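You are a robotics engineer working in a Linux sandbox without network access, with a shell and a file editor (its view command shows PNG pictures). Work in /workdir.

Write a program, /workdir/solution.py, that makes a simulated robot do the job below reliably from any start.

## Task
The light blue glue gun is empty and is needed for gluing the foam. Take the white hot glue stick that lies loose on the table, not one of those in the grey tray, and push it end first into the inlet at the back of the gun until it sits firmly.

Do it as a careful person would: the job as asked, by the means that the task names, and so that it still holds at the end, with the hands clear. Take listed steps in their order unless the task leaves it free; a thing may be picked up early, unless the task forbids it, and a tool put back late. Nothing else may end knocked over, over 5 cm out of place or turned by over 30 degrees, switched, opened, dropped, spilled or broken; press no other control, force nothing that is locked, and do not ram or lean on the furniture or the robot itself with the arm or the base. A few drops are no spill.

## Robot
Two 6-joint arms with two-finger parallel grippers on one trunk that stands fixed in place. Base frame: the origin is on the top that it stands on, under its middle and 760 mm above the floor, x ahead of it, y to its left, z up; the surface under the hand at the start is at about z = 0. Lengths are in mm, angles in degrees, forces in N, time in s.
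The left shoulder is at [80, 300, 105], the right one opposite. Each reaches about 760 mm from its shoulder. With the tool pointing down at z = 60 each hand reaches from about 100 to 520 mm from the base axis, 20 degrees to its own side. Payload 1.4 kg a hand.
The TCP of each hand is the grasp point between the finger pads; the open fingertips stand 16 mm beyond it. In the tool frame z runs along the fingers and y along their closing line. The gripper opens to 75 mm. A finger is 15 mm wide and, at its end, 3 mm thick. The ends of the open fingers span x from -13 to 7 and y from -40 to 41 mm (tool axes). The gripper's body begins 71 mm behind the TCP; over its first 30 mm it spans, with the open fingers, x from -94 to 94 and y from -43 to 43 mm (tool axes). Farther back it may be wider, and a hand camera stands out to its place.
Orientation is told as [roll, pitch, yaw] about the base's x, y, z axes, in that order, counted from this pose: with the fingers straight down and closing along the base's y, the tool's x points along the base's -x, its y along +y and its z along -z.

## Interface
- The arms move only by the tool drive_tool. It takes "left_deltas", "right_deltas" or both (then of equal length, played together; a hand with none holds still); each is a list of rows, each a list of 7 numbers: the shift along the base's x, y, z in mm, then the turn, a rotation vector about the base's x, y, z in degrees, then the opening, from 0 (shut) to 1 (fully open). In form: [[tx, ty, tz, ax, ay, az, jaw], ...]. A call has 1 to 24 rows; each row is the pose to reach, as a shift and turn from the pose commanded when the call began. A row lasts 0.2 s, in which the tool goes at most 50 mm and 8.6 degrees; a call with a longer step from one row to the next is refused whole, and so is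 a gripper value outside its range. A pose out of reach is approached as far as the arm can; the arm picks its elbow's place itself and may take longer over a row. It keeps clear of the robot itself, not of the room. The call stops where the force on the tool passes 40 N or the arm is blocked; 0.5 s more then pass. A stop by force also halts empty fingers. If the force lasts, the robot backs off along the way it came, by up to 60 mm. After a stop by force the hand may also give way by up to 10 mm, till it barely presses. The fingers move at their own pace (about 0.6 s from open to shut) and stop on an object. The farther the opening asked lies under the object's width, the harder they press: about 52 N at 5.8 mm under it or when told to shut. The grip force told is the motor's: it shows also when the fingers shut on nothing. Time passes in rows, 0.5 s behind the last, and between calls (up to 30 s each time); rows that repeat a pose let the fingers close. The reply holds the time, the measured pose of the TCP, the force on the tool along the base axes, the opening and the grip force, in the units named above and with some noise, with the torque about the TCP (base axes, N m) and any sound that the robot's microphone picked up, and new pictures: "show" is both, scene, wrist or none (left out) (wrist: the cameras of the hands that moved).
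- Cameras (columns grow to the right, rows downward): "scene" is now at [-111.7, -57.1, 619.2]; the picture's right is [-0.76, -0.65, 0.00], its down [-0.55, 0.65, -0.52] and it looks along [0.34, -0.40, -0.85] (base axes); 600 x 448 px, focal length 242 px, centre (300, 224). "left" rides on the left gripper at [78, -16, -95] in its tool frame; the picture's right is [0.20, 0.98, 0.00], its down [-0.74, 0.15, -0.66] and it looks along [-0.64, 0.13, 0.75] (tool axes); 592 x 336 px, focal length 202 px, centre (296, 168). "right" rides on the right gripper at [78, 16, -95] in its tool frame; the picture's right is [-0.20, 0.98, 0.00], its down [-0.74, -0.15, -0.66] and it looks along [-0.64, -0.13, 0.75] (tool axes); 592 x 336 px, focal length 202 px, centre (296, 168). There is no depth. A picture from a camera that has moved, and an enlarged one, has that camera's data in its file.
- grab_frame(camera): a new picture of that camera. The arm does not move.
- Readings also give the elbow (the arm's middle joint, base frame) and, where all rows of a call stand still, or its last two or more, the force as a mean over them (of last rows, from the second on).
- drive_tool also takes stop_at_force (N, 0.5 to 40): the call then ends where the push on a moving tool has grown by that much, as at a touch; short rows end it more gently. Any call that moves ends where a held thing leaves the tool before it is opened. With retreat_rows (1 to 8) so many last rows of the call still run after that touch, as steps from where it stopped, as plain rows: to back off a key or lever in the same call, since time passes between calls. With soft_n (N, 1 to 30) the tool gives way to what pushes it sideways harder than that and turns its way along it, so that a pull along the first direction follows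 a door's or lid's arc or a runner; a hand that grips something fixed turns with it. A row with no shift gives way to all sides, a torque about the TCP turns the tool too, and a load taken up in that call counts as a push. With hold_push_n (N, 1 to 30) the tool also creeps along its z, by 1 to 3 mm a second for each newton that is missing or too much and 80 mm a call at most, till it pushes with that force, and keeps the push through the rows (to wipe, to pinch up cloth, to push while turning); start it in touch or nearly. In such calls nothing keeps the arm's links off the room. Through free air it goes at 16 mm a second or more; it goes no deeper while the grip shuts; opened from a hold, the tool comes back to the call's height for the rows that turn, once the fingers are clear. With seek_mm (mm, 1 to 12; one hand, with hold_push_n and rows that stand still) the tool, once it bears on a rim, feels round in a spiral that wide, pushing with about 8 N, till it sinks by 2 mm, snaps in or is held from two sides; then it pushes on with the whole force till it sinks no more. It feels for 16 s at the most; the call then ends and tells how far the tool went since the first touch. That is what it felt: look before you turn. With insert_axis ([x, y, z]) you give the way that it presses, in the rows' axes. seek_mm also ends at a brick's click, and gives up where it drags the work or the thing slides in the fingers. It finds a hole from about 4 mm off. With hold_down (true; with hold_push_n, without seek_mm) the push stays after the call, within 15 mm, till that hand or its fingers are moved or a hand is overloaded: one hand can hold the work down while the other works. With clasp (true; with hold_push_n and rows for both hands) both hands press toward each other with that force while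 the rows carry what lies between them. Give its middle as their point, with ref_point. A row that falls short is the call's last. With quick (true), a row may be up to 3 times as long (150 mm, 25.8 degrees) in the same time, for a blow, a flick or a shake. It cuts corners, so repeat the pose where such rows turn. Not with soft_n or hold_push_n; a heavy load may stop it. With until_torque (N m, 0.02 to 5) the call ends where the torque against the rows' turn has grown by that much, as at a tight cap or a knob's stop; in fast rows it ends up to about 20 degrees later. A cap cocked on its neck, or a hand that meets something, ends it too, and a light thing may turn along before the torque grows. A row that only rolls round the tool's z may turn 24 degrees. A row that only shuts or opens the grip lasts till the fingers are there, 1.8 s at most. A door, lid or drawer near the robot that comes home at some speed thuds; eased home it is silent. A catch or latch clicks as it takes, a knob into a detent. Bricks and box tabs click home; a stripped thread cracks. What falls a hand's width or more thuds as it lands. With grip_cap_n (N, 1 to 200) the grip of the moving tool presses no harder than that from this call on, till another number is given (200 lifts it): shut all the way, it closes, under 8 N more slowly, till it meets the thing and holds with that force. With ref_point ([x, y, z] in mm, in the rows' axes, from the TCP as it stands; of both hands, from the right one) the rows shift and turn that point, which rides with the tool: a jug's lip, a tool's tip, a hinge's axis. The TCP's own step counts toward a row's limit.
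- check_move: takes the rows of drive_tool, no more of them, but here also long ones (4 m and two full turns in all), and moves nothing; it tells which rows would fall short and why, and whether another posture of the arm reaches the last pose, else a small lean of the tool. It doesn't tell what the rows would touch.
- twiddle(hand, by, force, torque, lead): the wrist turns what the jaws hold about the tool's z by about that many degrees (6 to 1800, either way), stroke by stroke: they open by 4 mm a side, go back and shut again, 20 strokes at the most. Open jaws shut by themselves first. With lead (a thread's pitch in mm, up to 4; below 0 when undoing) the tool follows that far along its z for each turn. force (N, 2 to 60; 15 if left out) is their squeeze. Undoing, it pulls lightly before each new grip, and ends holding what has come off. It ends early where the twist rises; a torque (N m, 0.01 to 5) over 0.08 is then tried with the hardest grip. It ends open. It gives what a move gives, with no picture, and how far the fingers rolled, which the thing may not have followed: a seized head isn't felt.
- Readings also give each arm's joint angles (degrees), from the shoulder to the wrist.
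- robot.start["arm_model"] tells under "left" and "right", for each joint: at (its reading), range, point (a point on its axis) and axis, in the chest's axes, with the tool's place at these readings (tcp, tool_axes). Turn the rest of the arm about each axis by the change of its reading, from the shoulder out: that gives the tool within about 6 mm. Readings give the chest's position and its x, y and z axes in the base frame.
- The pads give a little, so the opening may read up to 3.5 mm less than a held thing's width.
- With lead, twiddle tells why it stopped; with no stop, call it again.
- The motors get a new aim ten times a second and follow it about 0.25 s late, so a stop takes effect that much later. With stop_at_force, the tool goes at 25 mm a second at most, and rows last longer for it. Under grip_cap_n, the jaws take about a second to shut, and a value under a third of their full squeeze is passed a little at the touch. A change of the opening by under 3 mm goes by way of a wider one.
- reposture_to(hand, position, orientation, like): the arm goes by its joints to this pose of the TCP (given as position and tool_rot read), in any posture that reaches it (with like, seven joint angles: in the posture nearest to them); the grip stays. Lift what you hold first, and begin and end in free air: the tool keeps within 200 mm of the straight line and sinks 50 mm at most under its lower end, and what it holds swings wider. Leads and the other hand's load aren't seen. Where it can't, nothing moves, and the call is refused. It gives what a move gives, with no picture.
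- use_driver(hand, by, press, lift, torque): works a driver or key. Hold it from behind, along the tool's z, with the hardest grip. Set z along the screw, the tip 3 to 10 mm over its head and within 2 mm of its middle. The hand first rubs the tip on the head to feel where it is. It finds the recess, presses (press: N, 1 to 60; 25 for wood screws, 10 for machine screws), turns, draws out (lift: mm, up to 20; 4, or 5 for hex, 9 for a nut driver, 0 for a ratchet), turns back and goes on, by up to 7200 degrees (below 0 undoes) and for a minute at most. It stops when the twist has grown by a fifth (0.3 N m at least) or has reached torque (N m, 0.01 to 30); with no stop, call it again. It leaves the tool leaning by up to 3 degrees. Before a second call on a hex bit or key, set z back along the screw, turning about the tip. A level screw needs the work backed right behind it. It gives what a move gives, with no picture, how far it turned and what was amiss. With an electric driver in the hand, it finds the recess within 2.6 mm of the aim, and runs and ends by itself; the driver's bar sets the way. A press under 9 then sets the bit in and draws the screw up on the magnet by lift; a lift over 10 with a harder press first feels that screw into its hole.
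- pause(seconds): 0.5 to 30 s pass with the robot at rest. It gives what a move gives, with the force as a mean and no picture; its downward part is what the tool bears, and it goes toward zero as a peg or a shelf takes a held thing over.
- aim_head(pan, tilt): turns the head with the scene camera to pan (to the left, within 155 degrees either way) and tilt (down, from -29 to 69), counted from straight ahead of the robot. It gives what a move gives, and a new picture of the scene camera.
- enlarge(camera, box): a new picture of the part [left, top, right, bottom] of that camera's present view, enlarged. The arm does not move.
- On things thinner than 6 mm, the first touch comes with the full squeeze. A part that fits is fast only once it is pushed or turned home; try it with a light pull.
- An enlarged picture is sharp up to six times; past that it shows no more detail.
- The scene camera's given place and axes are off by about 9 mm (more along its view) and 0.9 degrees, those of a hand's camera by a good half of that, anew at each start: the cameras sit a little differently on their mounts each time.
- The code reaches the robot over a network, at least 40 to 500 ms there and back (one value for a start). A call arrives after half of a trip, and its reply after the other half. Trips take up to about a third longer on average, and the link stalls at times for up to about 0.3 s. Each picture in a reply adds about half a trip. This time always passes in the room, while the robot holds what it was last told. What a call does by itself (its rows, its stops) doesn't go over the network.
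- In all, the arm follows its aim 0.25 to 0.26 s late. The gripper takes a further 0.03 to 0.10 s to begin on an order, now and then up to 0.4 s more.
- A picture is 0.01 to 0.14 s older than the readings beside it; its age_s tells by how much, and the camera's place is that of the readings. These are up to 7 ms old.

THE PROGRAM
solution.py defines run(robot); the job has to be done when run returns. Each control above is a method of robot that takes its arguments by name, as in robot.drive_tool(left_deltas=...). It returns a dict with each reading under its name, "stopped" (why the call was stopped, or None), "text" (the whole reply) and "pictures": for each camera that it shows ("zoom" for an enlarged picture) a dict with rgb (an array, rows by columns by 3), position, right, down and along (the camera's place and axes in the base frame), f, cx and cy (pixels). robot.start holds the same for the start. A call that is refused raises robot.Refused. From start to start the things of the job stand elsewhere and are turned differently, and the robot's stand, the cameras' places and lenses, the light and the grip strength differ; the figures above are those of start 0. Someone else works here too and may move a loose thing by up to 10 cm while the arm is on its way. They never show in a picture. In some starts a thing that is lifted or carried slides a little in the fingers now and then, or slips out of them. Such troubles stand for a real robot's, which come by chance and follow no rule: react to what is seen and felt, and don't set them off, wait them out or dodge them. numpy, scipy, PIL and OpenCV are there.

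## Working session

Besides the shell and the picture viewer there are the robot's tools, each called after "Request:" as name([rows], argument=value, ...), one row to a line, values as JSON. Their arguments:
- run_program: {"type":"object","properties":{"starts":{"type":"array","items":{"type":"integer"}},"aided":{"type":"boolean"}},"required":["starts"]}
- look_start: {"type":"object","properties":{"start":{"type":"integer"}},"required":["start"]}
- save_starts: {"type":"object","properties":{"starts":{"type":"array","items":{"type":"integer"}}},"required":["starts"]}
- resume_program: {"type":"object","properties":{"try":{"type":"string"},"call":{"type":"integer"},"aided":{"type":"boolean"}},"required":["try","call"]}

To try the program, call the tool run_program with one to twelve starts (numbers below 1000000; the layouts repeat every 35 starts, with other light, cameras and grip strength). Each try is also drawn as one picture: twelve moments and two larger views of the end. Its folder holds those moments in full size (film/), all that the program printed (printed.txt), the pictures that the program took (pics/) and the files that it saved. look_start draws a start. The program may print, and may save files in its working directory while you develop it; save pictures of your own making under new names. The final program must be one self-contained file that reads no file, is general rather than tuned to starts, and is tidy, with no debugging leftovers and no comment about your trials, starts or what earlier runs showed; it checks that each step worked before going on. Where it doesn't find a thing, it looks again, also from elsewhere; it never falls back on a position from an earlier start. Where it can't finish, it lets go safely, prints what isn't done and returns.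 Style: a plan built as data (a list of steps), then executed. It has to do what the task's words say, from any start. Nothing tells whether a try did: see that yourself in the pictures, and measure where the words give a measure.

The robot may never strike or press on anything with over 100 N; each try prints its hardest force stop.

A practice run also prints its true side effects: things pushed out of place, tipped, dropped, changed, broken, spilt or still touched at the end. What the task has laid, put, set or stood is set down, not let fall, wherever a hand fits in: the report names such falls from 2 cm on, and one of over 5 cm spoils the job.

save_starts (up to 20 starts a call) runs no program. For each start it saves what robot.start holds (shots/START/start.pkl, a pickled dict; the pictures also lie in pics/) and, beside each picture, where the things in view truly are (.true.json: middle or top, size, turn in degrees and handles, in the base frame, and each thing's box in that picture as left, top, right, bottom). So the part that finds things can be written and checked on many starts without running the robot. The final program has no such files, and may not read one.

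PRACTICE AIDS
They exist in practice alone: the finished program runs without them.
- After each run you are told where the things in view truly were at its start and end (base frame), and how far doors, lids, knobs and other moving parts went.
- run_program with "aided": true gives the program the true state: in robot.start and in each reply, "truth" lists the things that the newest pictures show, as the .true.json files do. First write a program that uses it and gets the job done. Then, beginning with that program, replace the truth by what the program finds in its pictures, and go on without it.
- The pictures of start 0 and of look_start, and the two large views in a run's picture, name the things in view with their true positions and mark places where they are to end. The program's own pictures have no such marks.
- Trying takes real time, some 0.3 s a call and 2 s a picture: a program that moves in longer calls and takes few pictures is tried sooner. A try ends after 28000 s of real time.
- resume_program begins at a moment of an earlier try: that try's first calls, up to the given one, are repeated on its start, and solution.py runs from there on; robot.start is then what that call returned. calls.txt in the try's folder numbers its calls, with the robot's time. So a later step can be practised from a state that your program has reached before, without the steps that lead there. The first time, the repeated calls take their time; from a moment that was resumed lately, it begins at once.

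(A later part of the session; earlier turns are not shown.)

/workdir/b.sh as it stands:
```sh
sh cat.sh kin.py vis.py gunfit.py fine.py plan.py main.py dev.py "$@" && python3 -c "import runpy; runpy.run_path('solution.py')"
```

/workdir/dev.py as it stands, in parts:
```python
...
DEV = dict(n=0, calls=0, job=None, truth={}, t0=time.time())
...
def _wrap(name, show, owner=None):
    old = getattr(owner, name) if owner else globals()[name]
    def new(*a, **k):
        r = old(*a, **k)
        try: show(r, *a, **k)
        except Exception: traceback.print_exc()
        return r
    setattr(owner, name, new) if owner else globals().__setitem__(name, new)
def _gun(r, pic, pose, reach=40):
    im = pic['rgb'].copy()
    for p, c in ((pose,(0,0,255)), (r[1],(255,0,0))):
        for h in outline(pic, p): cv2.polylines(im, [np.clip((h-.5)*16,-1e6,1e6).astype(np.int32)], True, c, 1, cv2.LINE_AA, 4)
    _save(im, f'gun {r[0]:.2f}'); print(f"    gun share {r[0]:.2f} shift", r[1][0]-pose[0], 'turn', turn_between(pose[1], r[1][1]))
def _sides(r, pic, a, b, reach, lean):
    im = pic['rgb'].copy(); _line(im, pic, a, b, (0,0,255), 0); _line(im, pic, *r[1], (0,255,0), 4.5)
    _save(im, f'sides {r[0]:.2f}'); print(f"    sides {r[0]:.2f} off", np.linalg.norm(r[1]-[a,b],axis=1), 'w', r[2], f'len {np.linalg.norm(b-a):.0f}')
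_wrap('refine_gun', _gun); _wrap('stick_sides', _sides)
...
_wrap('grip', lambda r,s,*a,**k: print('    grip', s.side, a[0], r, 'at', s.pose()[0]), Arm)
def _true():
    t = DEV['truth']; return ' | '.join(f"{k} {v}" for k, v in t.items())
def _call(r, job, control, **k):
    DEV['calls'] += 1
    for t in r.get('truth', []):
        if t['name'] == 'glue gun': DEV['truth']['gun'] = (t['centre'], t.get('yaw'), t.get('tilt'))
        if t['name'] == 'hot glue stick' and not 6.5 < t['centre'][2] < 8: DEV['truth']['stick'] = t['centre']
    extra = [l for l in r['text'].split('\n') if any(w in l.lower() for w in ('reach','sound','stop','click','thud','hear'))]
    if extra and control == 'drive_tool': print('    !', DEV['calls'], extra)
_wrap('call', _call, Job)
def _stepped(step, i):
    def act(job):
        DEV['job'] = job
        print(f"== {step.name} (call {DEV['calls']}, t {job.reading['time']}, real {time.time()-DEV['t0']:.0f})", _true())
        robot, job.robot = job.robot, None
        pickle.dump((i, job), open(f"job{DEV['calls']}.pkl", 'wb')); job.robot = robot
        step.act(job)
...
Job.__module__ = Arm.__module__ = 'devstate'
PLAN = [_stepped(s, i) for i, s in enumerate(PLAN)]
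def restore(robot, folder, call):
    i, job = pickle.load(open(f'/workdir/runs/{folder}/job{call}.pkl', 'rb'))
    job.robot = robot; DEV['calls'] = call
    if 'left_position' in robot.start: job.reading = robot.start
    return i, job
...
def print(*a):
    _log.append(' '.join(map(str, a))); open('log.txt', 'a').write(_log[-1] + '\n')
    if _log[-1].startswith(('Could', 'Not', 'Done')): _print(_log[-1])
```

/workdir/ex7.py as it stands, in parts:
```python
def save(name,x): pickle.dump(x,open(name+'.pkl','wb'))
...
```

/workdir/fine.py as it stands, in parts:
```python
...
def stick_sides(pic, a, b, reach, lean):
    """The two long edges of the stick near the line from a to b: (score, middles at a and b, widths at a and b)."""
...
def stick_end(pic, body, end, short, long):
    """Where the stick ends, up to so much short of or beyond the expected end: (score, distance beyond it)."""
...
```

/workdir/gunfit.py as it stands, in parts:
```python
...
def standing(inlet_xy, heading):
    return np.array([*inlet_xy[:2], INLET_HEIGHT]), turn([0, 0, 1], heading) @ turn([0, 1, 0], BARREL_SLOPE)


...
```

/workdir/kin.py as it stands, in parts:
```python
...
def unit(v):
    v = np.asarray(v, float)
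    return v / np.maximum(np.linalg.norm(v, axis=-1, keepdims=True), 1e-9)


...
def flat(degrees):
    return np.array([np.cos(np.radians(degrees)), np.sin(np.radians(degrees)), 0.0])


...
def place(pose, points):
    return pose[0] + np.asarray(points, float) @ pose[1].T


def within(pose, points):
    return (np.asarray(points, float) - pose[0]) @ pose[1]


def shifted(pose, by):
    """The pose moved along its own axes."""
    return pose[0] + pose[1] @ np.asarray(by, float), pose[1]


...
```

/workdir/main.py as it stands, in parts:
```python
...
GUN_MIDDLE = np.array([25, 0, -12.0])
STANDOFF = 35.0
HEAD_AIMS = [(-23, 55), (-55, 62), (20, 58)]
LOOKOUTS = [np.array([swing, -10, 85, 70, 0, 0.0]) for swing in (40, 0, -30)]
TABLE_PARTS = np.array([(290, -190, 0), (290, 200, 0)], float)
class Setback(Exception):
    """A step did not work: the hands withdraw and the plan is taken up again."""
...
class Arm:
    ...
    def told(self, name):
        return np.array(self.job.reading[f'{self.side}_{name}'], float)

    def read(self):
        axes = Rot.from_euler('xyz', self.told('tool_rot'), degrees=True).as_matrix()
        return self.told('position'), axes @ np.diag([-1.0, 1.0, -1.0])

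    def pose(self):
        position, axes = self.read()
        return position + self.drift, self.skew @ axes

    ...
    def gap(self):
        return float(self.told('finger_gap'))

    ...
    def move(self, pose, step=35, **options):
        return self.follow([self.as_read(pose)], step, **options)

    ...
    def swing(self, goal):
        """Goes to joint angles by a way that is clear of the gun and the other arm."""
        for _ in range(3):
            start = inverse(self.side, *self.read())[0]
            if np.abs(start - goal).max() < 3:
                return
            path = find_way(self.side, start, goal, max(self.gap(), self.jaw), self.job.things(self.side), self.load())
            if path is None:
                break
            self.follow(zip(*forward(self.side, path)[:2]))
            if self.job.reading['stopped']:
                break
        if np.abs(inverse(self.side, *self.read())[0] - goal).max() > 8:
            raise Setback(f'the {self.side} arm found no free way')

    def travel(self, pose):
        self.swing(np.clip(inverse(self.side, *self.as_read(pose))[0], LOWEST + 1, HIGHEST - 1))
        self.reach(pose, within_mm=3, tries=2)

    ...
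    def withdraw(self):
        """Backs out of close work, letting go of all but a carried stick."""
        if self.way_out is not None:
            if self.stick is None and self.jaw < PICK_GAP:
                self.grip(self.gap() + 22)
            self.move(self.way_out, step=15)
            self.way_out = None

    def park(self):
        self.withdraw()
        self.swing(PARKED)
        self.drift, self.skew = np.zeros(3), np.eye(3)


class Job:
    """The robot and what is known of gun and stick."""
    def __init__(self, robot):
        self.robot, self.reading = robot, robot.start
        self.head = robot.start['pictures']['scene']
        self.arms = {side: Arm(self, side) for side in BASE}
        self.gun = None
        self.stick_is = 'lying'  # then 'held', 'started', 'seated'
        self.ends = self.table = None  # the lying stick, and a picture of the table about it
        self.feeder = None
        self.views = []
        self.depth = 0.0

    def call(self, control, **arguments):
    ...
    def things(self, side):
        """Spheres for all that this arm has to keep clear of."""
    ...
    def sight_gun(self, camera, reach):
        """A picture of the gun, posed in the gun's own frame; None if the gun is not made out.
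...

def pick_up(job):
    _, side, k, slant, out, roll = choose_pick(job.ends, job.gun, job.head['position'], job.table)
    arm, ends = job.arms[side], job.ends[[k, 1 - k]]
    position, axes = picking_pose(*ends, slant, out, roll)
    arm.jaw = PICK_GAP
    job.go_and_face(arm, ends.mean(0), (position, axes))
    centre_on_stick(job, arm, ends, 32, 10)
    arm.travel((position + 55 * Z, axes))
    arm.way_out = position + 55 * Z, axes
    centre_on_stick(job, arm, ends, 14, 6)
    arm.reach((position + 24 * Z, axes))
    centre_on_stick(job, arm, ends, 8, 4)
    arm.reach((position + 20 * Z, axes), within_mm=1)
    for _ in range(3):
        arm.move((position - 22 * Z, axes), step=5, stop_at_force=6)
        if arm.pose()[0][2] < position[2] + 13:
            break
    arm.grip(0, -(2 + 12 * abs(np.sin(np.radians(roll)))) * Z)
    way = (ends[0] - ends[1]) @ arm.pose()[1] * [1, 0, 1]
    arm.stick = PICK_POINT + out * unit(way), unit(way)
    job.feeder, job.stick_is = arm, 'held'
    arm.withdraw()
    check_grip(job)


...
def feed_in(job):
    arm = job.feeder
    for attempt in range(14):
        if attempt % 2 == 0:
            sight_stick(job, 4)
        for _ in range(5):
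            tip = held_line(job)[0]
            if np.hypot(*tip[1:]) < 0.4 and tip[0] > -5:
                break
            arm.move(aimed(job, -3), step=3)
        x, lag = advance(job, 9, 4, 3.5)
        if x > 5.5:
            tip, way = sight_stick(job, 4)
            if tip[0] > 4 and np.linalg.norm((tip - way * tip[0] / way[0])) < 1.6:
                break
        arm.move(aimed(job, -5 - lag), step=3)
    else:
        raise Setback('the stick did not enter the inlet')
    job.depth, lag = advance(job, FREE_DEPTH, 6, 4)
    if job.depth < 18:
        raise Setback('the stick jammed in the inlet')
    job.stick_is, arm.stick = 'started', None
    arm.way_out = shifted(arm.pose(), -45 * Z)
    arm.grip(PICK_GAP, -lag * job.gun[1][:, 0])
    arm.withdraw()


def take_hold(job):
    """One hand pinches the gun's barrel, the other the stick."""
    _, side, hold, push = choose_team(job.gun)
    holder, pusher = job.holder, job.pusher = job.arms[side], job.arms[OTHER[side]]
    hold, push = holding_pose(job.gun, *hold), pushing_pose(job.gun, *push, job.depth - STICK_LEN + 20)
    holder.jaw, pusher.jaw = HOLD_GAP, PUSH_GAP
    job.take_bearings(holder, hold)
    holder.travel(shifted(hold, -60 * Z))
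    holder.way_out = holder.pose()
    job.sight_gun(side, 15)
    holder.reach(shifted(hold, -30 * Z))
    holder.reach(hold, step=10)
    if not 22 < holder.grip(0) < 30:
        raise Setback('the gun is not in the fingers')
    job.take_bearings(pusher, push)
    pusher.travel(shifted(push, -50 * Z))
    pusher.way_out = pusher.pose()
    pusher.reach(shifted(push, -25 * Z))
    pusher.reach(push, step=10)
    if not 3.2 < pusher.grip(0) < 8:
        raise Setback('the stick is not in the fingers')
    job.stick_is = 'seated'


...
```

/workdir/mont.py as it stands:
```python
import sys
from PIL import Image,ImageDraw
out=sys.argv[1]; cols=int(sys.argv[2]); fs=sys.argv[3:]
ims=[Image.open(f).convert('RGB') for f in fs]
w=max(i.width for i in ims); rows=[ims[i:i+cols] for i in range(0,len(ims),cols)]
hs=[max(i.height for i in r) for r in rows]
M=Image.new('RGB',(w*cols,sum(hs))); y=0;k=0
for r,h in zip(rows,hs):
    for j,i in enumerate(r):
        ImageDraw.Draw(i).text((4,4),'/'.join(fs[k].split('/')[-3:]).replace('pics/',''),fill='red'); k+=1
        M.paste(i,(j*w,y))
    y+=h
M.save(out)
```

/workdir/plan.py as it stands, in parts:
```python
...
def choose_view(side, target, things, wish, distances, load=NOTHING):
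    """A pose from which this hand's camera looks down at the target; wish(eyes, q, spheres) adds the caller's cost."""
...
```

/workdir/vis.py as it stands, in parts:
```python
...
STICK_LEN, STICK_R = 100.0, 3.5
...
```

Request:
resume_program(try="020_start61", call=61, aided=true)

```text
start 61: the program ran to its end; ended at 142 s after 72 calls; force stops 0; side effects: glue gun is still touched; glue stick is still touched; picture: runs/023_start61/film.png
truly, at the start (base frame, mm): hot glue stick middle [240.0, -391.0, 3.0], turned -178.0 degrees; glue gun inlet top [227.0, -201.0, 69.0], turned 30.0 degrees; bamboo board middle [361.0, 284.0, 8.0], turned -97.0 degrees; card fence middle [300.0, 300.0, 16.0], turned -126.0 degrees; felt pen middle [301.0, 237.0, 21.0], turned -37.0 degrees; long foam slab middle [565.0, 270.0, 11.0], turned -96.0 degrees; foam crumb middle [545.0, 398.0, 3.0], turned -25.0 degrees; pen cap middle [254.0, 174.0, 22.0], turned -37.0 degrees; foam crumb middle [508.0, 152.0, 3.0], turned -75.0 degrees; craft chick middle [581.0, 436.0, 38.0], turned -104.0 degrees; small foam block middle [538.0, 85.0, 11.0], turned -81.0 degrees; card offcut middle [438.0, 45.0, 0.0], turned -70.0 degrees; foam egg middle [552.0, 515.0, 27.0], turned -160.0 degrees; card offcut middle [410.0, 36.0, 0.0], turned 0.0 degrees; foam wing middle [660.0, 346.0, 5.0], turned -110.0 degrees; foam wing middle [667.0, 311.0, 5.0], turned 75.0 degrees
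truly, at the end (base frame, mm): hot glue stick middle [268.0, -196.0, 98.0], turned 85.0 degrees; glue gun inlet top [226.0, -199.0, 70.0], turned 32.0 degrees; glue gun middle [245.0, -198.0, 54.0], turned -176.0 degrees; glue gun trigger middle [237.0, -198.0, 30.0], turned to -0.0 degrees (shut 0.0, open 24.0); wire stand middle [182.0, -202.0, 10.0], turned to 0.0 degrees (shut 0.0, open 125.0); ruler middle [212.0, -90.0, 1.0], turned -87.0 degrees; glue gun cord middle [358.0, -327.0, 6.0]; hot glue stick middle [430.0, -85.0, 7.0], turned -5.0 degrees; drip tile middle [330.0, -25.0, 3.0], turned -107.0 degrees; hot glue stick middle [446.0, -87.0, 7.0], turned -4.0 degrees; glue stick tray middle [455.0, -85.0, 8.0], turned -94.0 degrees; hot glue stick middle [462.0, -85.0, 7.0], turned -3.0 degrees; hot glue stick middle [478.0, -87.0, 7.0], turned -5.0 degrees; felt pen middle [541.0, -109.0, 9.0], turned 179.0 degrees; pen cap middle [570.0, -171.0, 10.0], turned 180.0 degrees; felt pen middle [570.0, -114.0, 9.0], turned 180.0 degrees
truly, parts that move: glue gun trigger turns from 0 (shut) to 24 (open) degrees: -0 at the start, -0 to -0 on the way, -0 at the end; wire stand turns from 0 (shut) to 125 (open) degrees: -0 at the start, -0 to -0 on the way, 0 at the end
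```

```bash
cd /workdir && tail -n 32 runs/023_start61/log.txt | cut -c1-260
```

```text
    way left [-35.  20. 102.  27. -56. -74.] [-43.  13. 111.  16. -41. -65.] 4
    gun share 0.75 shift [-1.8 -0.1  0.4] turn [-0.4 -0.5  0.8]
    bias left [ 0.1  1.3 -4.2] [ 2.  -0.   0.3]
    way left [-43.  13. 111.  16. -41. -65.] [-42.  38. 112. -68. -61. -60.] 21
    grip left 0 5.6 at [ 302.2 -190.9  119.4]
0 P [0. 0. 0.] [0. 0. 0.] F [-0.4 -0.1 -0.9] H [0. 0. 0.] 5.6 ([246.0, -199.0, 54.0], -177.0, 0) depth 33.1
0 P [ 2.7  0.7 -0. ] [-0.1  0.1  0.4] F [-3.7 -0.6 -1.4] H [1.8 0.9 0.1] 5.6 ([245.0, -200.0, 53.0], -177.0, 0) depth 33.1
1 P [ 4.5 -0.   0.8] [0.2 0.3 1.6] F [-6.7 -1.  -3.5] H [2.2 1.5 0.3] 5.5 ([244.0, -200.0, 53.0], -176.0, 0) depth 33.1
2 P [7.4 0.7 1.4] [0.3 0.7 1.2] F [-6.4 -0.1 -2.4] H [2.4 1.6 0.2] 5.5 ([244.0, -201.0, 53.0], -176.0, 0) depth 36.7
3 P [10.1  1.1  1.6] [-0.   0.5  1.2] F [-10.4  -1.4  -2.8] H [2.4 1.7 0.2] 5.5 ([244.0, -201.0, 53.0], -176.0, 0) depth 38.1
4 P [12.2  1.6  1. ] [0.1 0.2 0.8] F [-9.  -4.6  2. ] H [2.4 1.7 0.3] 5.5 ([244.0, -201.0, 53.0], -176.0, 0) depth 38.9
5 P [14.1  1.5  1.8] [0.2 0.6 1.4] F [-12.5  -1.7  -0.3] H [2.6 1.8 0.3] 5.5 ([244.0, -201.0, 53.0], -176.0, 0) depth 40.3
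6 P [15.7  1.6  1.5] [0.2 0.6 1.3] F [-13.7   0.2   1.7] H [2.6 1.9 0.3] 5.5 ([243.0, -201.0, 53.0], -176.0, 0) depth 40.9
7 P [17.7  1.9  1.3] [0.5 0.6 1.2] F [-16.2  -2.8   3.9] H [2.7 1.9 0.3] 5.5 ([243.0, -201.0, 53.0], -176.0, 0) depth 41.7
8 P [18.8  1.5  1.1] [0.2 0.4 1.2] F [-16.8  -1.8   2.9] H [2.8 2.  0.4] 5.5 ([243.0, -201.0, 53.0], -176.0, 0) depth 41.7
9 P [21.3  1.6  1.2] [-0.2  0.4  1.2] F [-20.3  -2.1   1.7] H [2.9 2.2 0.6] 5.5 ([243.0, -201.0, 53.0], -176.0, 0) depth 42.5
10 P [23.   1.5  0.4] [0.3 0.3 1.1] F [-21.   -3.8   4.5] H [3.  2.4 0.7] 5.5 ([243.0, -201.0, 53.0], -176.0, 0) depth 42.5
11 P [24.   2.3  0.9] [0.3 0.4 1.3] F [-23.7  -5.9   4.6] H [3.1 2.5 0.8] 5.5 ([243.0, -201.0, 53.0], -176.0, 0) depth 42.5
12 P [25.1  1.9  1. ] [-0.1  0.7  2. ] F [-26.2  -1.8   4.5] H [3.3 2.5 0.8] 5.6 ([243.0, -201.0, 53.0], -176.0, 0) depth 42.5
13 P [26.   2.9  1.5] [-0.4  0.7  1.6] F [-26.4  -6.2   5.8] H [3.4 2.6 1. ] 5.6 ([242.0, -201.0, 53.0], -176.0, 0) depth 41.7
14 P [28.9  3.2 -1.3] [0.  0.5 1.1] F [-29.1  -4.2   6.8] H [3.5 2.8 1.1] 5.6 ([242.0, -202.0, 53.0], -177.0, 0) depth 41.7
15 P [30.4  3.  -1.5] [-0.3  0.6  1.2] F [-33.4  -0.9   5.9] H [3.7 2.8 1.1] 5.6 ([242.0, -202.0, 53.0], -177.0, 0) depth 42.5
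16 P [25.4  2.6  1. ] [-0.7  0.6 -0.3] F [-23.7   1.2   9.6] H [3.8 2.9 1.3] 5.6 ([242.0, -202.0, 53.0], -177.0, 0) depth 42.5
17 P [23.5  0.8  0.2] [-0.   0.3 -2.2] F [-20.2   6.    9.7] H [3.7 2.6 1.3] 5.6 ([242.0, -201.0, 53.0], -176.0, 0) depth 42.5
18 P [21.5 -4.7 -1.4] [ 0.8 -0.4 -2.5] F [-16.2  11.1  10.8] H [ 3.8 -0.1  1.3] 5.5 ([242.0, -198.0, 53.0], -175.0, 0) depth 42.5
19 P [20.1 -5.6 -1.2] [ 0.7 -0.5 -2.4] F [-12.9   9.8   6.3] H [ 3.9 -0.8  1.6] 5.6 ([242.0, -197.0, 53.0], -175.0, 0) depth 42.5
20 P [17.  -5.3 -0.5] [ 0.7 -0.6 -2.6] F [-8.3  6.3  7. ] H [ 3.8 -1.2  1.5] 5.6 ([242.0, -196.0, 53.0], -175.0, 0) depth 42.5
21 P [14.8 -5.3 -0.2] [ 0.8 -0.5 -2.7] F [-6.3  5.6  5.1] H [ 3.6 -1.   1.4] 5.6 ([242.0, -196.0, 53.0], -175.0, 0) depth 42.5
22 P [13.1 -4.4 -0.7] [ 0.7 -0.6 -2.9] F [-2.4 -0.9  5.1] H [ 3.6 -1.1  1.3] 5.6 ([242.0, -196.0, 53.0], -175.0, 0) depth 41.7
23 P [10.5 -4.2 -1.5] [ 0.3 -0.6 -2.6] F [ 0.4 -0.9  1.6] H [ 3.3 -1.1  1.3] 5.6 ([242.0, -196.0, 53.0], -175.0, 0) depth 41.7
24 P [ 8.4 -3.  -2. ] [-0.2 -0.9 -2.6] F [ 2.2 -1.4  2.2] H [ 2.2 -1.2  1.1] 5.6 ([243.0, -197.0, 54.0], -176.0, 1) depth 42.3
25 P [ 5.5 -2.  -2.6] [-0.4 -1.  -2.1] F [ 3.4 -0.5  2.1] H [ 0.6 -0.8  0.6] 5.6 ([245.0, -198.0, 54.0], -176.0, 1) depth 41.7
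```

```bash
cd /workdir
python3 - <<'E'
s=open('main.py').read()
s=s.replace("""    if job.depth < 18:
        raise Setback('the stick jammed in the inlet')
    job.stick_is, arm.stick = 'started', None
""","""    if job.depth < 18:
        raise Setback('the stick jammed in the inlet')
    job.stick_is, arm.stick = 'started', None
""")
a=s.index("    job.stick_is = 'seated'\n")
s=s[:a]+'''

def push_home(job):
    """Pushes along the gun's axis, holding the hand's line and turn against the load, then eases off."""
    arm, axis = job.pusher, job.gun[1][:, 0]
    start, rest = arm.pose(), arm.told('wrist_force')
    shift, twist, force = np.zeros(3), np.eye(3), 0.0
    for _ in range(25):
        position, axes = arm.pose()
        gone = (position - start[0]) @ axis
        force = (rest - arm.told('wrist_force')) @ axis
        if force > job.push_force or gone > PUSH_TRAVEL:
            break
        wanted = start[0] + (gone + 7) * axis
        if not arm.move((wanted, start[1]), step=4):
            shift, twist = np.zeros(3), np.eye(3)
            break
        shift, twist = shift + wanted - position, start[1] @ axes.T @ twist
    position, axes = arm.pose()
    if shift.any():
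        arm.move((position - shift + (SEATED_DEPTH - job.depth) * 0.7 * axis, twist.T @ axes), step=8)
    for _ in range(6):
        if (rest - arm.told('wrist_force')) @ axis > 6:
            arm.move((arm.pose()[0] - 6 * axis, arm.pose()[1]), step=6)
    arm.way_out = shifted(arm.pose(), -50 * Z)
    job.push_force = min(job.push_force + 5, 34)


def let_go(job):
    job.pusher.withdraw()
    job.holder.withdraw()


def measure_depth(job, camera, reach):
    """How deep the stick is in the gun, by where its tail is seen; None if it is not made out."""
    pic = job.sight_gun(camera, reach)
    if pic is None or abs(unit(pic['position'] + 50 * X) @ X) > 0.8:
        return None
    score, line, _ = stick_sides(pic, -12 * X, -50 * X, 3, 6)
    way = unit(line[1] - line[0])
    tail, beyond = stick_end(pic, line[0], line[1] + 18 * way, 16, 16)
    return STICK_LEN - 68 - beyond if score > 0.45 and tail > 0.45 else None


def check_depth(job):
    """Measures the stick in the gun with a hand's camera from the side, and with the head's if that fails."""
    for arm in sorted(job.arms.values(), key=lambda arm: arm is not job.pusher):
        view = choose_view(arm.side, place(job.gun, -20 * X), job.things(arm.side),
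                           lambda eyes, q, balls: 6 * (unit(place(job.gun, -55 * X) - eyes) @ job.gun[1][:, 0]) ** 2,
                           (210, 260, 320))
        if view is not None:
            arm.travel(view)
            depth = measure_depth(job, arm.side, 45)
            if depth is not None:
                break
            arm.park()
    else:
        depth = measure_depth(job, 'scene', 15)
    if depth is None:
        job.stick_is = 'lying'
        raise Setback('the stick is not seen in the gun')
    job.depth = depth
    if depth < SEATED_DEPTH - 2:
        raise Setback(f'the stick is only {depth:.0f} mm deep')
    job.stick_is = 'seated'


def put_back(job):
    """Lays a stick that is still held down where it was taken from."""
    arm = job.feeder
    position, axes = job.pinch
    arm.travel((position + 55 * Z, axes))
    touch_table(arm, job.pinch)
    arm.stick, arm.way_out, job.stick_is = None, (position + 55 * Z, axes), 'lying'


# ---------------------------------------------------------------- the plan
Step = namedtuple('Step', 'name act when')
PLAN = [
    Step('clear the view', clear_view, ('lying', 'held', 'started')),
    Step('check the hand cameras', check_cameras, ('lying',)),
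    Step('find the glue gun', find_gun, ('lying', 'held', 'started')),
    Step('find the loose stick', find_stick, ('lying',)),
    Step('pick the stick up', pick_up, ('lying',)),
    Step('bring it behind the inlet', bring_stick, ('held',)),
    Step('line it up with the inlet', line_up, ('held',)),
    Step('feed it in', feed_in, ('held',)),
    Step('take hold of gun and stick', take_hold, ('started',)),
    Step('push the stick home', push_home, ('started',)),
    Step('let go', let_go, ('started',)),
    Step('check how deep it sits', check_depth, ('started',)),
]
FINISH = [
    Step('clear the hands', clear_view, ('held',)),
    Step('lay the stick down', put_back, ('held',)),
    Step('clear the hands', clear_view, ('lying', 'held', 'started', 'seated')),
]
ROUNDS = 3


def execute(job, steps):
    """Runs the steps that the stick's state calls for; tells whether all of them worked."""
    for step in steps:
        try:
            if job.stick_is in step.when:
                step.act(job)
        except (Setback, job.robot.Refused) as trouble:
            print(f'Could not {step.name}: {trouble}.')
            return False
    return True


def run(robot):
    job = Job(robot)
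    done = any(execute(job, PLAN) for _ in range(ROUNDS))
    for step in FINISH:
        execute(job, [step])
    if done:
        print(f'Done: the stick sits {job.depth:.0f} mm deep in the gun.')
    elif job.stick_is == 'started':
        print('Not done: the stick is in the inlet, but not pushed home.')
    else:
        print('Not done: the stick is not in the gun.')
'''
s=s.replace("""    for _ in range(3):
        arm.move((position - 22 * Z, axes), step=5, stop_at_force=6)
        if arm.pose()[0][2] < position[2] + 13:
            break
""","""    touch_table(arm, (position, axes))
    job.pinch = arm.pose()
""")
s=s.replace("def pick_up(job):",'''def touch_table(arm, pose):
    """Lowers the hand till it touches; a stop well above the table is friction and is passed."""
    for _ in range(3):
        arm.move((pose[0] - 22 * Z, pose[1]), step=5, stop_at_force=6)
        if arm.pose()[0][2] < pose[0][2] + 13:
            return


def pick_up(job):''')
s=s.replace("STANDOFF = 35.0\n","STANDOFF = 35.0\nSEATED_DEPTH, PUSH_TRAVEL = 42.0, 32.0\n")
s=s.replace("""        self.feeder = None
        self.views = []
        self.depth = 0.0
""","""        self.pinch = None  # the pose in which the stick was picked up
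        self.feeder = self.holder = self.pusher = None
        self.views = []
        self.depth, self.push_force = 0.0, 24.0
""")
open('main.py','w').write(s)
s=open('dev.py').read()
s=s.replace("PLAN = [_stepped","_wrap('measure_depth', lambda r,*a: print('  depth', r, _true()))\nPLAN = [_stepped")
s=s.replace("def _true():\n    t = DEV['truth']; return ' | '.join(f\"{k} {v}\" for k, v in t.items())","""def _true():
    t = DEV['truth']; s = ' '.join(f"{k} {np.hstack(v).astype(int).tolist()}" for k, v in t.items())
    if 'gun' in t and 'stick' in t and t['stick'][2] > 60:
        g = standing(np.array(t['gun'][0]) - 15.1 * flat(t['gun'][1]), t['gun'][1]); s += f" in-gun {within(g, t['stick']) + 50 * X}"
    return s""")
s=s.replace("def restore(","""def _push(r, s, *a, **k):
    j = s.job
    if DEV.get('step') == 'push the stick home' and s is j.pusher:
        G = j.gun[1]; print('    push', within(j.gun, s.pose()[0]), 'F', s.told('wrist_force') @ G, 'H', within(j.gun, j.holder.pose()[0]), s.gap())
_wrap('move', _push, Arm)
def restore(""").replace("        DEV['job'] = job\n","        DEV['job'] = job; DEV['step'] = step.name\n")
open('dev.py','w').write(s)
E
sh b.sh
```

```text
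(no output)
```

Request:
run_program(starts=[61,39,40,48], aided=true)

```text
start 61: the program ran to its end; ended at 329 s after 228 calls; force stops 0; side effects: none; picture: runs/024_start61/film.png
truly, at the start (base frame, mm): hot glue stick middle [240.0, -391.0, 3.0], turned -178.0 degrees; glue gun inlet top [227.0, -201.0, 69.0], turned 30.0 degrees; bamboo board middle [361.0, 284.0, 8.0], turned -97.0 degrees; card fence middle [300.0, 300.0, 16.0], turned -126.0 degrees; felt pen middle [301.0, 237.0, 21.0], turned -37.0 degrees; long foam slab middle [565.0, 270.0, 11.0], turned -96.0 degrees; foam crumb middle [545.0, 398.0, 3.0], turned -25.0 degrees; pen cap middle [254.0, 174.0, 22.0], turned -37.0 degrees; foam crumb middle [508.0, 152.0, 3.0], turned -75.0 degrees; craft chick middle [581.0, 436.0, 38.0], turned -104.0 degrees; small foam block middle [538.0, 85.0, 11.0], turned -81.0 degrees; card offcut middle [438.0, 45.0, 0.0], turned -70.0 degrees; foam egg middle [552.0, 515.0, 27.0], turned -160.0 degrees; card offcut middle [410.0, 36.0, 0.0], turned 0.0 degrees; foam wing middle [660.0, 346.0, 5.0], turned -110.0 degrees; foam wing middle [667.0, 311.0, 5.0], turned 75.0 degrees
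truly, at the end (base frame, mm): hot glue stick middle [265.0, -197.0, 97.0], turned 89.0 degrees; glue gun inlet top [224.0, -199.0, 69.0], turned 29.0 degrees; glue gun middle [242.0, -199.0, 53.0], turned -178.0 degrees; card fence middle [300.0, 300.0, 16.0], turned -126.0 degrees; felt pen middle [301.0, 237.0, 21.0], turned -37.0 degrees; wire stand middle [179.0, -201.0, 9.0], turned to -0.0 degrees (shut 0.0, open 125.0); pen cap middle [254.0, 174.0, 22.0], turned -37.0 degrees; glue gun cord middle [358.0, -329.0, 6.0]; bamboo board middle [361.0, 284.0, 8.0], turned -97.0 degrees; ruler middle [212.0, -90.0, 1.0], turned -87.0 degrees
truly, parts that move: glue gun trigger turns from 0 (shut) to 24 (open) degrees: -0 at the start, -0 to -0 on the way, -0 at the end; wire stand turns from 0 (shut) to 125 (open) degrees: -0 at the start, -0 to 0.1 on the way, -0 at the end; socket switch turns from -11 (shut) to 11 (open) degrees: -11 at the start, -11 to -11 on the way, -11 at the end
Could not check how deep it sits: the stick is only 40 mm deep.
Could not check how deep it sits: the stick is only 39 mm deep.
Could not check how deep it sits: the stick is only 40 mm deep.
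Not done: the stick is in the inlet, but not pushed home.

start 39: the program ran to its end; ended at 160 s after 77 calls; force stops 0; side effects: none; picture: runs/024_start39/film.png
truly, at the start (base frame, mm): hot glue stick middle [159.0, -137.0, 4.0], turned -71.0 degrees; glue gun inlet top [347.0, -174.0, 71.0], turned -81.0 degrees; bamboo board middle [361.0, 284.0, 8.0], turned -97.0 degrees; glue gun middle [342.0, -192.0, 55.0], turned 73.0 degrees; glue gun cord middle [350.0, -341.0, 7.0]; card fence middle [300.0, 300.0, 16.0], turned -126.0 degrees; glue gun trigger middle [344.0, -185.0, 31.0], turned to -0.0 degrees (shut 0.0, open 24.0); felt pen middle [301.0, 237.0, 21.0], turned -37.0 degrees; glue gun plug middle [558.0, -370.0, 45.0], turned -90.0 degrees; long foam slab middle [565.0, 270.0, 11.0], turned -96.0 degrees; wire stand middle [360.0, -133.0, 9.0], turned to -0.0 degrees (shut 0.0, open 125.0); foam crumb middle [545.0, 398.0, 3.0], turned -25.0 degrees; pen cap middle [254.0, 174.0, 22.0], turned -37.0 degrees; foam crumb middle [508.0, 152.0, 3.0], turned -75.0 degrees; pen cap middle [540.0, -167.0, 10.0], turned 179.0 degrees; pen cap middle [570.0, -171.0, 10.0], turned 180.0 degrees
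truly, at the end (base frame, mm): hot glue stick middle [152.0, -134.0, 3.0], turned -1.0 degrees; glue gun inlet top [347.0, -174.0, 71.0], turned -81.0 degrees; card fence middle [300.0, 300.0, 16.0], turned -126.0 degrees; glue gun middle [342.0, -192.0, 55.0], turned 73.0 degrees; felt pen middle [301.0, 237.0, 21.0], turned -37.0 degrees; pen cap middle [254.0, 174.0, 22.0], turned -37.0 degrees; glue gun trigger middle [344.0, -185.0, 31.0], turned to -0.0 degrees (shut 0.0, open 24.0); bamboo board middle [361.0, 284.0, 8.0], turned -97.0 degrees; glue gun cord middle [350.0, -341.0, 7.0]; ruler middle [212.0, -90.0, 1.0], turned -87.0 degrees; wire stand middle [360.0, -133.0, 9.0], turned to -0.0 degrees (shut 0.0, open 125.0)
truly, parts that move: glue gun trigger turns from 0 (shut) to 24 (open) degrees: -0 at the start, -0 to -0 on the way, -0 at the end; wire stand turns from 0 (shut) to 125 (open) degrees: -0 at the start, -0 to -0 on the way, -0 at the end; socket switch turns from -11 (shut) to 11 (open) degrees: -11 at the start, -11 to -11 on the way, -11 at the end
Could not line it up with the inlet: the stick was not seen at the inlet.
Could not line it up with the inlet: the stick was not seen at the inlet.
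Could not line it up with the inlet: the stick was not seen at the inlet.
Not done: the stick is not in the gun.

start 40: the program ran to its end; ended at 118 s after 73 calls; force stops 0; side effects: none; picture: runs/024_start40/film.png
truly, at the start (base frame, mm): hot glue stick middle [493.0, -282.0, 4.0], turned 125.0 degrees; glue gun inlet top [299.0, -304.0, 70.0], turned 114.0 degrees; glue gun middle [299.0, -286.0, 55.0], turned -89.0 degrees; glue gun trigger middle [301.0, -294.0, 31.0], turned to -0.0 degrees (shut 0.0, open 24.0); bamboo board middle [361.0, 234.0, 8.0], turned -97.0 degrees; glue gun cord middle [349.0, -362.0, 7.0]; card fence middle [300.0, 250.0, 16.0], turned -126.0 degrees; wire stand middle [304.0, -349.0, 11.0], turned to -0.0 degrees (shut 0.0, open 125.0); felt pen middle [301.0, 187.0, 21.0], turned -37.0 degrees; pen cap middle [540.0, -217.0, 10.0], turned 179.0 degrees; foam crumb middle [545.0, 348.0, 3.0], turned -25.0 degrees; hot glue stick middle [430.0, -135.0, 7.0], turned -5.0 degrees; hot glue stick middle [446.0, -137.0, 7.0], turned -4.0 degrees; glue stick tray middle [455.0, -135.0, 8.0], turned -94.0 degrees; hot glue stick middle [462.0, -135.0, 7.0], turned -3.0 degrees; hot glue stick middle [478.0, -137.0, 7.0], turned -5.0 degrees
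truly, at the end (base frame, mm): hot glue stick middle [496.0, -282.0, 3.0], turned 0.0 degrees; glue gun inlet top [299.0, -304.0, 70.0], turned 114.0 degrees; glue gun middle [299.0, -286.0, 55.0], turned -89.0 degrees; glue gun trigger middle [301.0, -294.0, 31.0], turned to -0.0 degrees (shut 0.0, open 24.0); card fence middle [300.0, 250.0, 16.0], turned -126.0 degrees; felt pen middle [301.0, 187.0, 21.0], turned -37.0 degrees; pen cap middle [254.0, 124.0, 22.0], turned -37.0 degrees; bamboo board middle [361.0, 234.0, 8.0], turned -97.0 degrees; glue gun cord middle [349.0, -362.0, 7.0]; ruler middle [212.0, -140.0, 1.0], turned -87.0 degrees; drip tile middle [330.0, -75.0, 3.0], turned -107.0 degrees
truly, parts that move: glue gun trigger turns from 0 (shut) to 24 (open) degrees: -0 at the start, -0 to -0 on the way, -0 at the end; wire stand turns from 0 (shut) to 125 (open) degrees: -0 at the start, -0 to -0 on the way, -0 at the end; socket switch turns from -11 (shut) to 11 (open) degrees: -11 at the start, -11 to -11 on the way, -11 at the end
Could not pick the stick up: the stick is not in the fingers.
Could not pick the stick up: the stick is not in the fingers.
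Could not pick the stick up: the stick is not in the fingers.
Not done: the stick is not in the gun.

start 48: the program ran to its end; ended at 255 s after 173 calls; force stops 0; side effects: none; picture: runs/024_start48/film.png
truly, at the start (base frame, mm): glue gun inlet top [300.0, -208.0, 69.0], turned -143.0 degrees; bamboo board middle [361.0, 284.0, 8.0], turned -97.0 degrees; glue gun cord middle [345.0, -340.0, 6.0]; card fence middle [300.0, 300.0, 16.0], turned -126.0 degrees; felt pen middle [301.0, 237.0, 21.0], turned -37.0 degrees; wire stand middle [344.0, -200.0, 9.0], turned to -0.0 degrees (shut 0.0, open 125.0); glue gun middle [282.0, -211.0, 53.0], turned 10.0 degrees; glue gun plug middle [558.0, -370.0, 45.0], turned -90.0 degrees; long foam slab middle [565.0, 270.0, 11.0], turned -96.0 degrees; foam crumb middle [545.0, 398.0, 3.0], turned -25.0 degrees; pen cap middle [254.0, 174.0, 22.0], turned -37.0 degrees; foam crumb middle [508.0, 152.0, 3.0], turned -75.0 degrees; pen cap middle [540.0, -167.0, 10.0], turned 179.0 degrees; pen cap middle [570.0, -171.0, 10.0], turned 180.0 degrees; hot glue stick middle [430.0, -85.0, 7.0], turned -5.0 degrees; hot glue stick middle [446.0, -87.0, 7.0], turned -4.0 degrees
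truly, at the end (base frame, mm): hot glue stick middle [243.0, -15.0, 4.0], turned 3.0 degrees; glue gun inlet top [308.0, -209.0, 69.0], turned -142.0 degrees; glue gun middle [290.0, -213.0, 53.0], turned 11.0 degrees; card fence middle [300.0, 300.0, 16.0], turned -126.0 degrees; felt pen middle [301.0, 237.0, 21.0], turned -37.0 degrees; pen cap middle [254.0, 174.0, 22.0], turned -37.0 degrees; glue gun trigger middle [298.0, -211.0, 29.0], turned to -0.0 degrees (shut 0.0, open 24.0); bamboo board middle [361.0, 284.0, 8.0], turned -97.0 degrees; glue gun cord middle [347.0, -341.0, 6.0]; wire stand middle [352.0, -201.0, 9.0], turned to -0.0 degrees (shut 0.0, open 125.0); ruler middle [207.0, -91.0, 1.0], turned -84.0 degrees
truly, parts that move: wire stand turns from 0 (shut) to 125 (open) degrees: -0 at the start, -0 to -0 on the way, -0 at the end; glue gun trigger turns from 0 (shut) to 24 (open) degrees: -0 at the start, -0 to -0 on the way, -0 at the end
Could not feed it in: the stick jammed in the inlet.
Could not feed it in: the stick jammed in the inlet.
Could not feed it in: the stick jammed in the inlet.
Not done: the stick is not in the gun.
```

```bash
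cd /workdir && grep -n -A12 "== check how" runs/024_start61/log.txt | cut -c1-170 | head -30; grep -A14 "== push" runs/024_start61/log.txt | head -16| cut -c1-170; echo ======; sed -n '/== pick/,/Could/p' runs/024_start39/log.txt | head -60 | cut -c1-170; echo ======; sed -n '/== pick/,/Could/p' runs/024_start40/log.txt | head -24 | cut -c1-170
```

```text
124:== check how deep it sits (call 123, t 162.0, real 215) stick [267, -196, 97] gun [245, -198, 53, -177, 0] in-gun [42.6 -0.8 -1.7]
125-    way left [-42.  38. 114. -70. -59. -58.] [ -62.   22.   67.   66.    3. -103.] 34
126-    gun share 0.82 shift [  4.1   1.3 -10.2] turn [2.2 2.1 0.4]
127-    bias left [-10.1   3.1   3.1] [-0.1 -2.2  0.2]
128-    sides 0.97 off [1.3 2.4] w [8.4 7.7] len 38
129-    end 0.87 -7.7
130-  depth 39.72776868061264 stick [267, -196, 97] gun [245, -198, 53, -177, 0] in-gun [42.6 -0.8 -1.7]
131-Could not check how deep it sits: the stick is only 40 mm deep.
132-== clear the view (call 126, t 168.1, real 222) stick [267, -196, 97] gun [245, -198, 53, -177, 0] in-gun [42.6 -0.8 -1.7]
133-    way left [ -62.   22.   66.   66.    4. -103.] [  0. -35.  80.  85.   0.   0.] 25
134-    way right [ 82. -49. 141.  74. -41.  73.] [  0. -35.  80.  85.   0.   0.] 33
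135-== find the glue gun (call 128, t 174.9, real 229) stick [267, -196, 97] gun [245, -198, 53, -177, 0] in-gun [42.6 -0.8 -1.7]
136-    standing 0.70 [647.6 270.4  94. ] 107
--
171:== check how deep it sits (call 172, t 236.9, real 323) stick [266, -198, 97] gun [244, -199, 53, -178, 0] in-gun [42.6 -0.2 -1.6]
172-    way left [-43.  38. 115. -69. -59. -59.] [ -62.   23.   66.   67.    4. -103.] 34
173-    gun share 0.77 shift [  4.8  -1.9 -11.5] turn [1.5 1.6 0.7]
174-    bias left [-7.6  6.7  4.7] [-0.  -1.6  0.1]
175-    sides 0.97 off [1.2 2.1] w [8.5 7.9] len 38
176-    end 0.85 -6.7
177-  depth 38.72343596306194 stick [266, -198, 97] gun [244, -199, 53, -178, 0] in-gun [42.6 -0.2 -1.6]
178-Could not check how deep it sits: the stick is only 39 mm deep.
179-== clear the view (call 175, t 242.9, real 326) stick [266, -198, 97] gun [244, -199, 53, -178, 0] in-gun [42.6 -0.2 -1.6]
180-    way left [ -62.   22.   66.   67.    4. -103.] [  0. -35.  80.  85.   0.   0.] 25
181-    way right [ 83. -45. 140.  73. -41.  74.] [  0. -35.  80.  85.   0.   0.] 34
182-== find the glue gun (call 177, t 249.8, real 330) stick [266, -198, 97] gun [244, -199, 53, -178, 0] in-gun [42.6 -0.2 -1.6]
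183-    standing 0.70 [647.4 270.4  94. ] 107
--
222:== check how deep it sits (call 223, t 315.8, real 421) stick [265, -197, 97] gun [242, -199, 53, -178, 0] in-gun [41.8 -1.2 -2.2]
223-    way left [-43.  39. 114. -70. -60. -59.] [ -62.   22.   66.   66.    4. -103.] 34
== push the stick home (call 105, t 135.7, real 168) stick [277, -197, 105] gun [245, -199, 54, -177, 0] in-gun [29.8 -0.3 -1.1]
    push [-46.4  -3.1  -3.4] F [-4.1  1.9 -3.6] H [70.4 -1.   5.9] 5.7
    push [-43.9  -3.2  -3.4] F [-4.5 -2.4 -1.7] H [70.5 -1.   5.9] 5.7
    push [-40.6  -2.9  -3.3] F [-6.8 -4.1  0.3] H [70.7 -0.7  5.9] 5.7
    push [-37.9  -2.2  -3.5] F [-6.8 -7.   1.5] H [70.9 -0.5  5.9] 5.7
    push [-34.8  -2.2  -4. ] F [-9.8 -3.9 -0.3] H [71.  -0.4  6. ] 5.7
    push [-32.7  -2.1  -3.5] F [-11.8  -2.8  -0.8] H [71.  -0.4  6.1] 5.7
    push [-32.1  -1.8  -3.4] F [-13.2  -3.9   0.3] H [71.1 -0.4  6.2] 5.7
    push [-30.7  -1.7  -3.1] F [-15.6  -5.5   2. ] H [71.1 -0.3  6.3] 5.7
    push [-29.4  -1.1  -3.1] F [-18.   -5.8   2.3] H [71.2 -0.1  6.3] 5.7
    push [-28.3  -0.5  -3.4] F [-19.3  -6.6   2.5] H [71.4  0.   6.3] 5.7
    push [-27.1  -0.2  -3.6] F [-21.4  -7.3   4.6] H [71.7  0.4  6.2] 5.7
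    push [-24.8  -0.5  -4.4] F [-20.9  -8.2   5.6] H [71.9  0.6  6.3] 5.7
    push [-23.1  -0.7  -4.3] F [-24.   -7.2   5.4] H [72.   0.8  6.5] 5.7
    push [-41.4  -1.3  -4.2] F [ 2.3 -2.2  1.5] H [69.4 -1.5  6.5] 5.8
--
======
== pick the stick up (call 11, t 15.1, real 26) stick [159, -137, 4] gun [342, -192, 55, 73, 2]
    pick [0.4, 'right', 0.0, 22.0, 68.0, 0.0]
    way right [ -1. -35.  81.  84.   1.  -0.] [ 78.   1. 106.  79. -14.  -9.] 32
    sides 1.00 off [12.4 11.4] w [6.7 7.1] len 84
    end 0.84 2.2
    end 0.93 0.4
    bias right [-11.9   0.1   0. ] [ 0.   0.  -0.7]
    way right [ 79.   1. 107.  79. -14.  -9.] [ 69.  16. 107.  78.  -8. -20.] 6
    sides 1.00 off [4.5 4.8] w [7.2 7.4] len 84
    end 0.91 4.6
    end 0.93 -1.3
    bias right [-7.1  4.6  0. ] [ 0.   0.  -0.9]
    sides 1.00 off [1.4 1.8] w [7.3 7.6] len 84
    end 0.95 -1.1
    end 0.92 5.3
    bias right [-5.4  3.5  0. ] [ 0.   0.  -1.2]
    ! 23 ["stopped in row 5 (right hand): the force on the tool changed by as much as was asked; the commanded pose now lies on the row's line, as far along as the tool g
    grip right 0 5.7 at [ 160.2 -119.5   23.4]
== bring it behind the inlet (call 25, t 42.0, real 43) stick [160, -135, 47] gun [342, -192, 55, 73, 2]
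    views [('scene', 45), ('left', -8)]
    way right [ 70.  15. 109.  77.  -8. -20.] [ 12. -57. 143.  49.  -5.  78.] 29
    gun share 0.82 shift [-3.3 -1.1 -5.2] turn [-2.4  2.  -2.6]
    bias right [-3.5 -2.   1.4] [ 2.5 -2.   1.3]
    way right [ 13. -57. 143.  49.  -5.  78.] [  6. -52. 145.  32. -18.  69.] 8
== line it up with the inlet (call 31, t 55.6, real 59) stick [320, -274, 146] gun [342, -192, 55, 73, 2] in-gun [-37.   -2.9   1.1]
    gun share 0.78 shift [-7.   2.9  8.6] turn [-0.8 -0.1  0.3]
    way left [  1. -36.  81.  84.  -1.   0.] [ -36.   51.   55.   65.  -56. -101.] 35
    gun share 0.74 shift [-7.6  2.4 11.1] turn [-3.1 -1.7 -1.9]
    bias left [ 5.9 -2.8 -8. ] [3.1 1.7 1.9]
    sides 1.00 off [0.7 1.4] w [7.  6.9] len 40
Could not line it up with the inlet: the stick was not seen at the inlet.
======
== pick the stick up (call 11, t 12.9, real 26) stick [493, -282, 4] gun [299, -286, 55, -89, 4]
    pick [0.2, 'right', 1.0, 22.0, 68.0, 0.0]
    way right [ -1. -35.  80.  84.   1.  -1.] [-11.  28.  70.  76.   6.  63.] 26
    sides 0.88 off [2.5 1. ] w [7.1 7.2] len 84
    end 0.06 -24.5
    end 0.94 -19.7
    bias right [  1.2 -19.3  -0. ] [ 0.  0. -1.]
    way right [-11.  29.  69.  77.   6.  63.] [-13.  41.  68.  77.  21.  75.] 5
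    sides 1.00 off [5.4 5.8] w [7.3 7.4] len 84
    end 0.95 0.5
    end 0.88 -0.2
    bias right [ -4.4 -19.8  -0. ] [ 0.   0.  -1.2]
    sides 1.00 off [1.3 1.5] w [7.3 7.6] len 84
    end 0.93 -0.3
    end 0.83 1.5
    bias right [ -5.9 -19.5  -0. ] [ 0.   0.  -1.3]
    ! 25 ["stopped in row 4 (right hand): the force on the tool changed by as much as was asked; the commanded pose now lies on the row's line, as far along as the tool g
    grip right 0 0.0 at [ 485.1 -314.5   23.5]
    grip right 22.0 21.8 at [ 486.3 -315.7   67.4]
Could not pick the stick up: the stick is not in the fingers.
== pick the stick up (call 36, t 53.0, real 63) stick [496, -282, 4] gun [299, -286, 55, -89, 4]
    pick [0.2, 'right', 1.0, 22.0, 68.0, 0.0]
    way right [  1. -34.  79.  85.  -0.   1.] [-11.  29.  69.  77.   6.  63.] 26
    sides 0.87 off [2.3 0.7] w [7.2 7.1] len 84
```

```bash
cd /workdir && sed -n '/== pick/,/Could/p' runs/024_start48/log.txt | grep -v -E "bias|gun share|way " | head -60 | cut -c1-170
```

```text
== pick the stick up (call 11, t 13.0, real 27) gun [282, -211, 53, 10, 0] stick [253, -23, 4]
    pick [0.9, 'left', 1.0, 8.0, 68.0, -8.0]
    sides 0.94 off [23.3 18.3] w [7.2 7.1] len 83
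    end 0.92 -13.5
    end 0.88 18.9
    sides 0.98 off [3.  3.8] w [7.2 7.2] len 76
    end 0.96 2.3
    end 0.25 -14.0
    sides 1.00 off [0.3 0.3] w [7.3 7.3] len 66
    end 0.95 0.8
    end 0.89 4.9
    ! 25 ["stopped in row 5 (left hand): the force on the tool changed by as much as was asked; the commanded pose now lies on the row's line, as far along as the tool go
    grip left 0 5.6 at [234.7 -41.9  22.1]
== bring it behind the inlet (call 27, t 41.6, real 45) gun [282, -211, 53, 10, 0] stick [254, -22, 46]
    views [('right', -67), ('right', 14)]
== line it up with the inlet (call 32, t 51.9, real 57) gun [282, -211, 53, 10, 0] stick [197, -233, 142] in-gun [-36.8  -6.9  -3.7]
    sides 0.62 off [3.4 0.8] w [11.   5.5] len 40
    sides 0.59 off [3.3 0.5] w [10.8  5.2] len 40
    end 0.37 -6.6
    end 0.34 -6.4
    sides 0.50 off [8.9 6.6] w [8.1 6.4] len 39
    sides 0.50 off [8.9 6.6] w [8.1 6.4] len 39
    end 0.52 6.3
    end 0.54 6.6
    sides 0.68 off [0.8 0.1] w [8.1 7.5] len 48
    sides 0.68 off [0.8 0.3] w [8.1 7.4] len 48
    end 0.46 4.8
    end 0.47 4.8
== feed it in (call 49, t 70.5, real 79) gun [282, -211, 53, 10, 0] stick [219, -222, 129] in-gun [-10.1   0.1  -0.4]
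    sides 0.69 off [1.3 1. ] w [8.2 7.4] len 53
    sides 0.69 off [1.3 1. ] w [8.3 7.3] len 53
  advance [8.6 1.6] [ 8.6  0.4 -0.7]
    sides 0.79 off [0.3 0.5] w [7.8 8.2] len 44
    sides 0.78 off [0.3 0.6] w [7.8 8.2] len 44
  advance [10.7  5.1] [10.7 -1.5  0.4]
Could not feed it in: the stick jammed in the inlet.
```

```bash
cd /workdir && cat > ov.py <<'E'
import sys,glob,re
from PIL import Image
# usage: ov.py run cols first last [scale]
run,cols,a,b=sys.argv[1],int(sys.argv[2]),int(sys.argv[3]),int(sys.argv[4]); k=float(sys.argv[5]) if len(sys.argv)>5 else 1
fs=[f for f in sorted(glob.glob(f'runs/{run}*/ov*')) if a<=int(re.search(r'ov(\d+)',f).group(1))<=b]
ims=[Image.open(f) for f in fs]; w=max(i.width for i in ims); rows=[ims[i:i+cols] for i in range(0,len(ims),cols)]
hs=[max(i.height for i in r) for r in rows]; M=Image.new('RGB',(w*cols,sum(hs))); y=0
for r,h in zip(rows,hs):
    for j,i in enumerate(r): M.paste(i,(j*w,y))
    y+=h
M.resize((int(M.width*k),int(M.height*k)),Image.LANCZOS).save('my/m.png')
E
python3 - <<'E'
s=open('/workdir/dev.py').read()
s=s.replace("""print(f"    gun share""","""print(f"    #{DEV['n']} gun share""").replace("""print(f"    sides {r[0]""","""print(f"    #{DEV['n']} sides {r[0]""")
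s=s.replace("if extra and control == 'drive_tool': print('    !', DEV['calls'], extra)","if extra and control == 'drive_tool': print('    !', DEV['calls'], [e[:110] for e in extra])")
open('/workdir/dev.py','w').write(s)
E
ls runs/024_start61/ov* | sed -n '28,36p'; ls runs/024_start39/ov* | head -12; ls runs/024_start48/ov* | head -12;  ls runs/024_start40/ov* | head -6;
python3 mont.py my/m.png 3 runs/024_start61/ov03[1-2]* runs/024_start40/ov005* runs/024_start39/ov00[789]* runs/024_start48/ov00[789]*
```

```text
runs/024_start61/ov028_gun.jpg
runs/024_start61/ov029_sides.jpg
runs/024_start61/ov030_sides.jpg
runs/024_start61/ov031_gun.jpg
runs/024_start61/ov032_gun.jpg
runs/024_start61/ov033_gun.jpg
runs/024_start61/ov034_gun.jpg
runs/024_start61/ov035_sides.jpg
runs/024_start61/ov036_gun.jpg
runs/024_start39/ov001_gun.jpg
runs/024_start39/ov002_sides.jpg
runs/024_start39/ov003_sides.jpg
runs/024_start39/ov004_sides.jpg
runs/024_start39/ov005_sides.jpg
runs/024_start39/ov006_gun.jpg
runs/024_start39/ov007_gun.jpg
runs/024_start39/ov008_gun.jpg
runs/024_start39/ov009_sides.jpg
runs/024_start39/ov010_gun.jpg
runs/024_start39/ov011_gun.jpg
runs/024_start39/ov012_gun.jpg
runs/024_start48/ov001_gun.jpg
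runs/024_start48/ov002_sides.jpg
runs/024_start48/ov003_sides.jpg
runs/024_start48/ov004_sides.jpg
runs/024_start48/ov005_sides.jpg
runs/024_start48/ov006_gun.jpg
runs/024_start48/ov007_gun.jpg
runs/024_start48/ov008_gun.jpg
runs/024_start48/ov009_sides.jpg
runs/024_start48/ov010_sides.jpg
runs/024_start48/ov011_gun.jpg
runs/024_start48/ov012_gun.jpg
runs/024_start40/ov001_gun.jpg
runs/024_start40/ov002_sides.jpg
runs/024_start40/ov003_sides.jpg
runs/024_start40/ov004_sides.jpg
runs/024_start40/ov005_sides.jpg
runs/024_start40/ov006_gun.jpg
```

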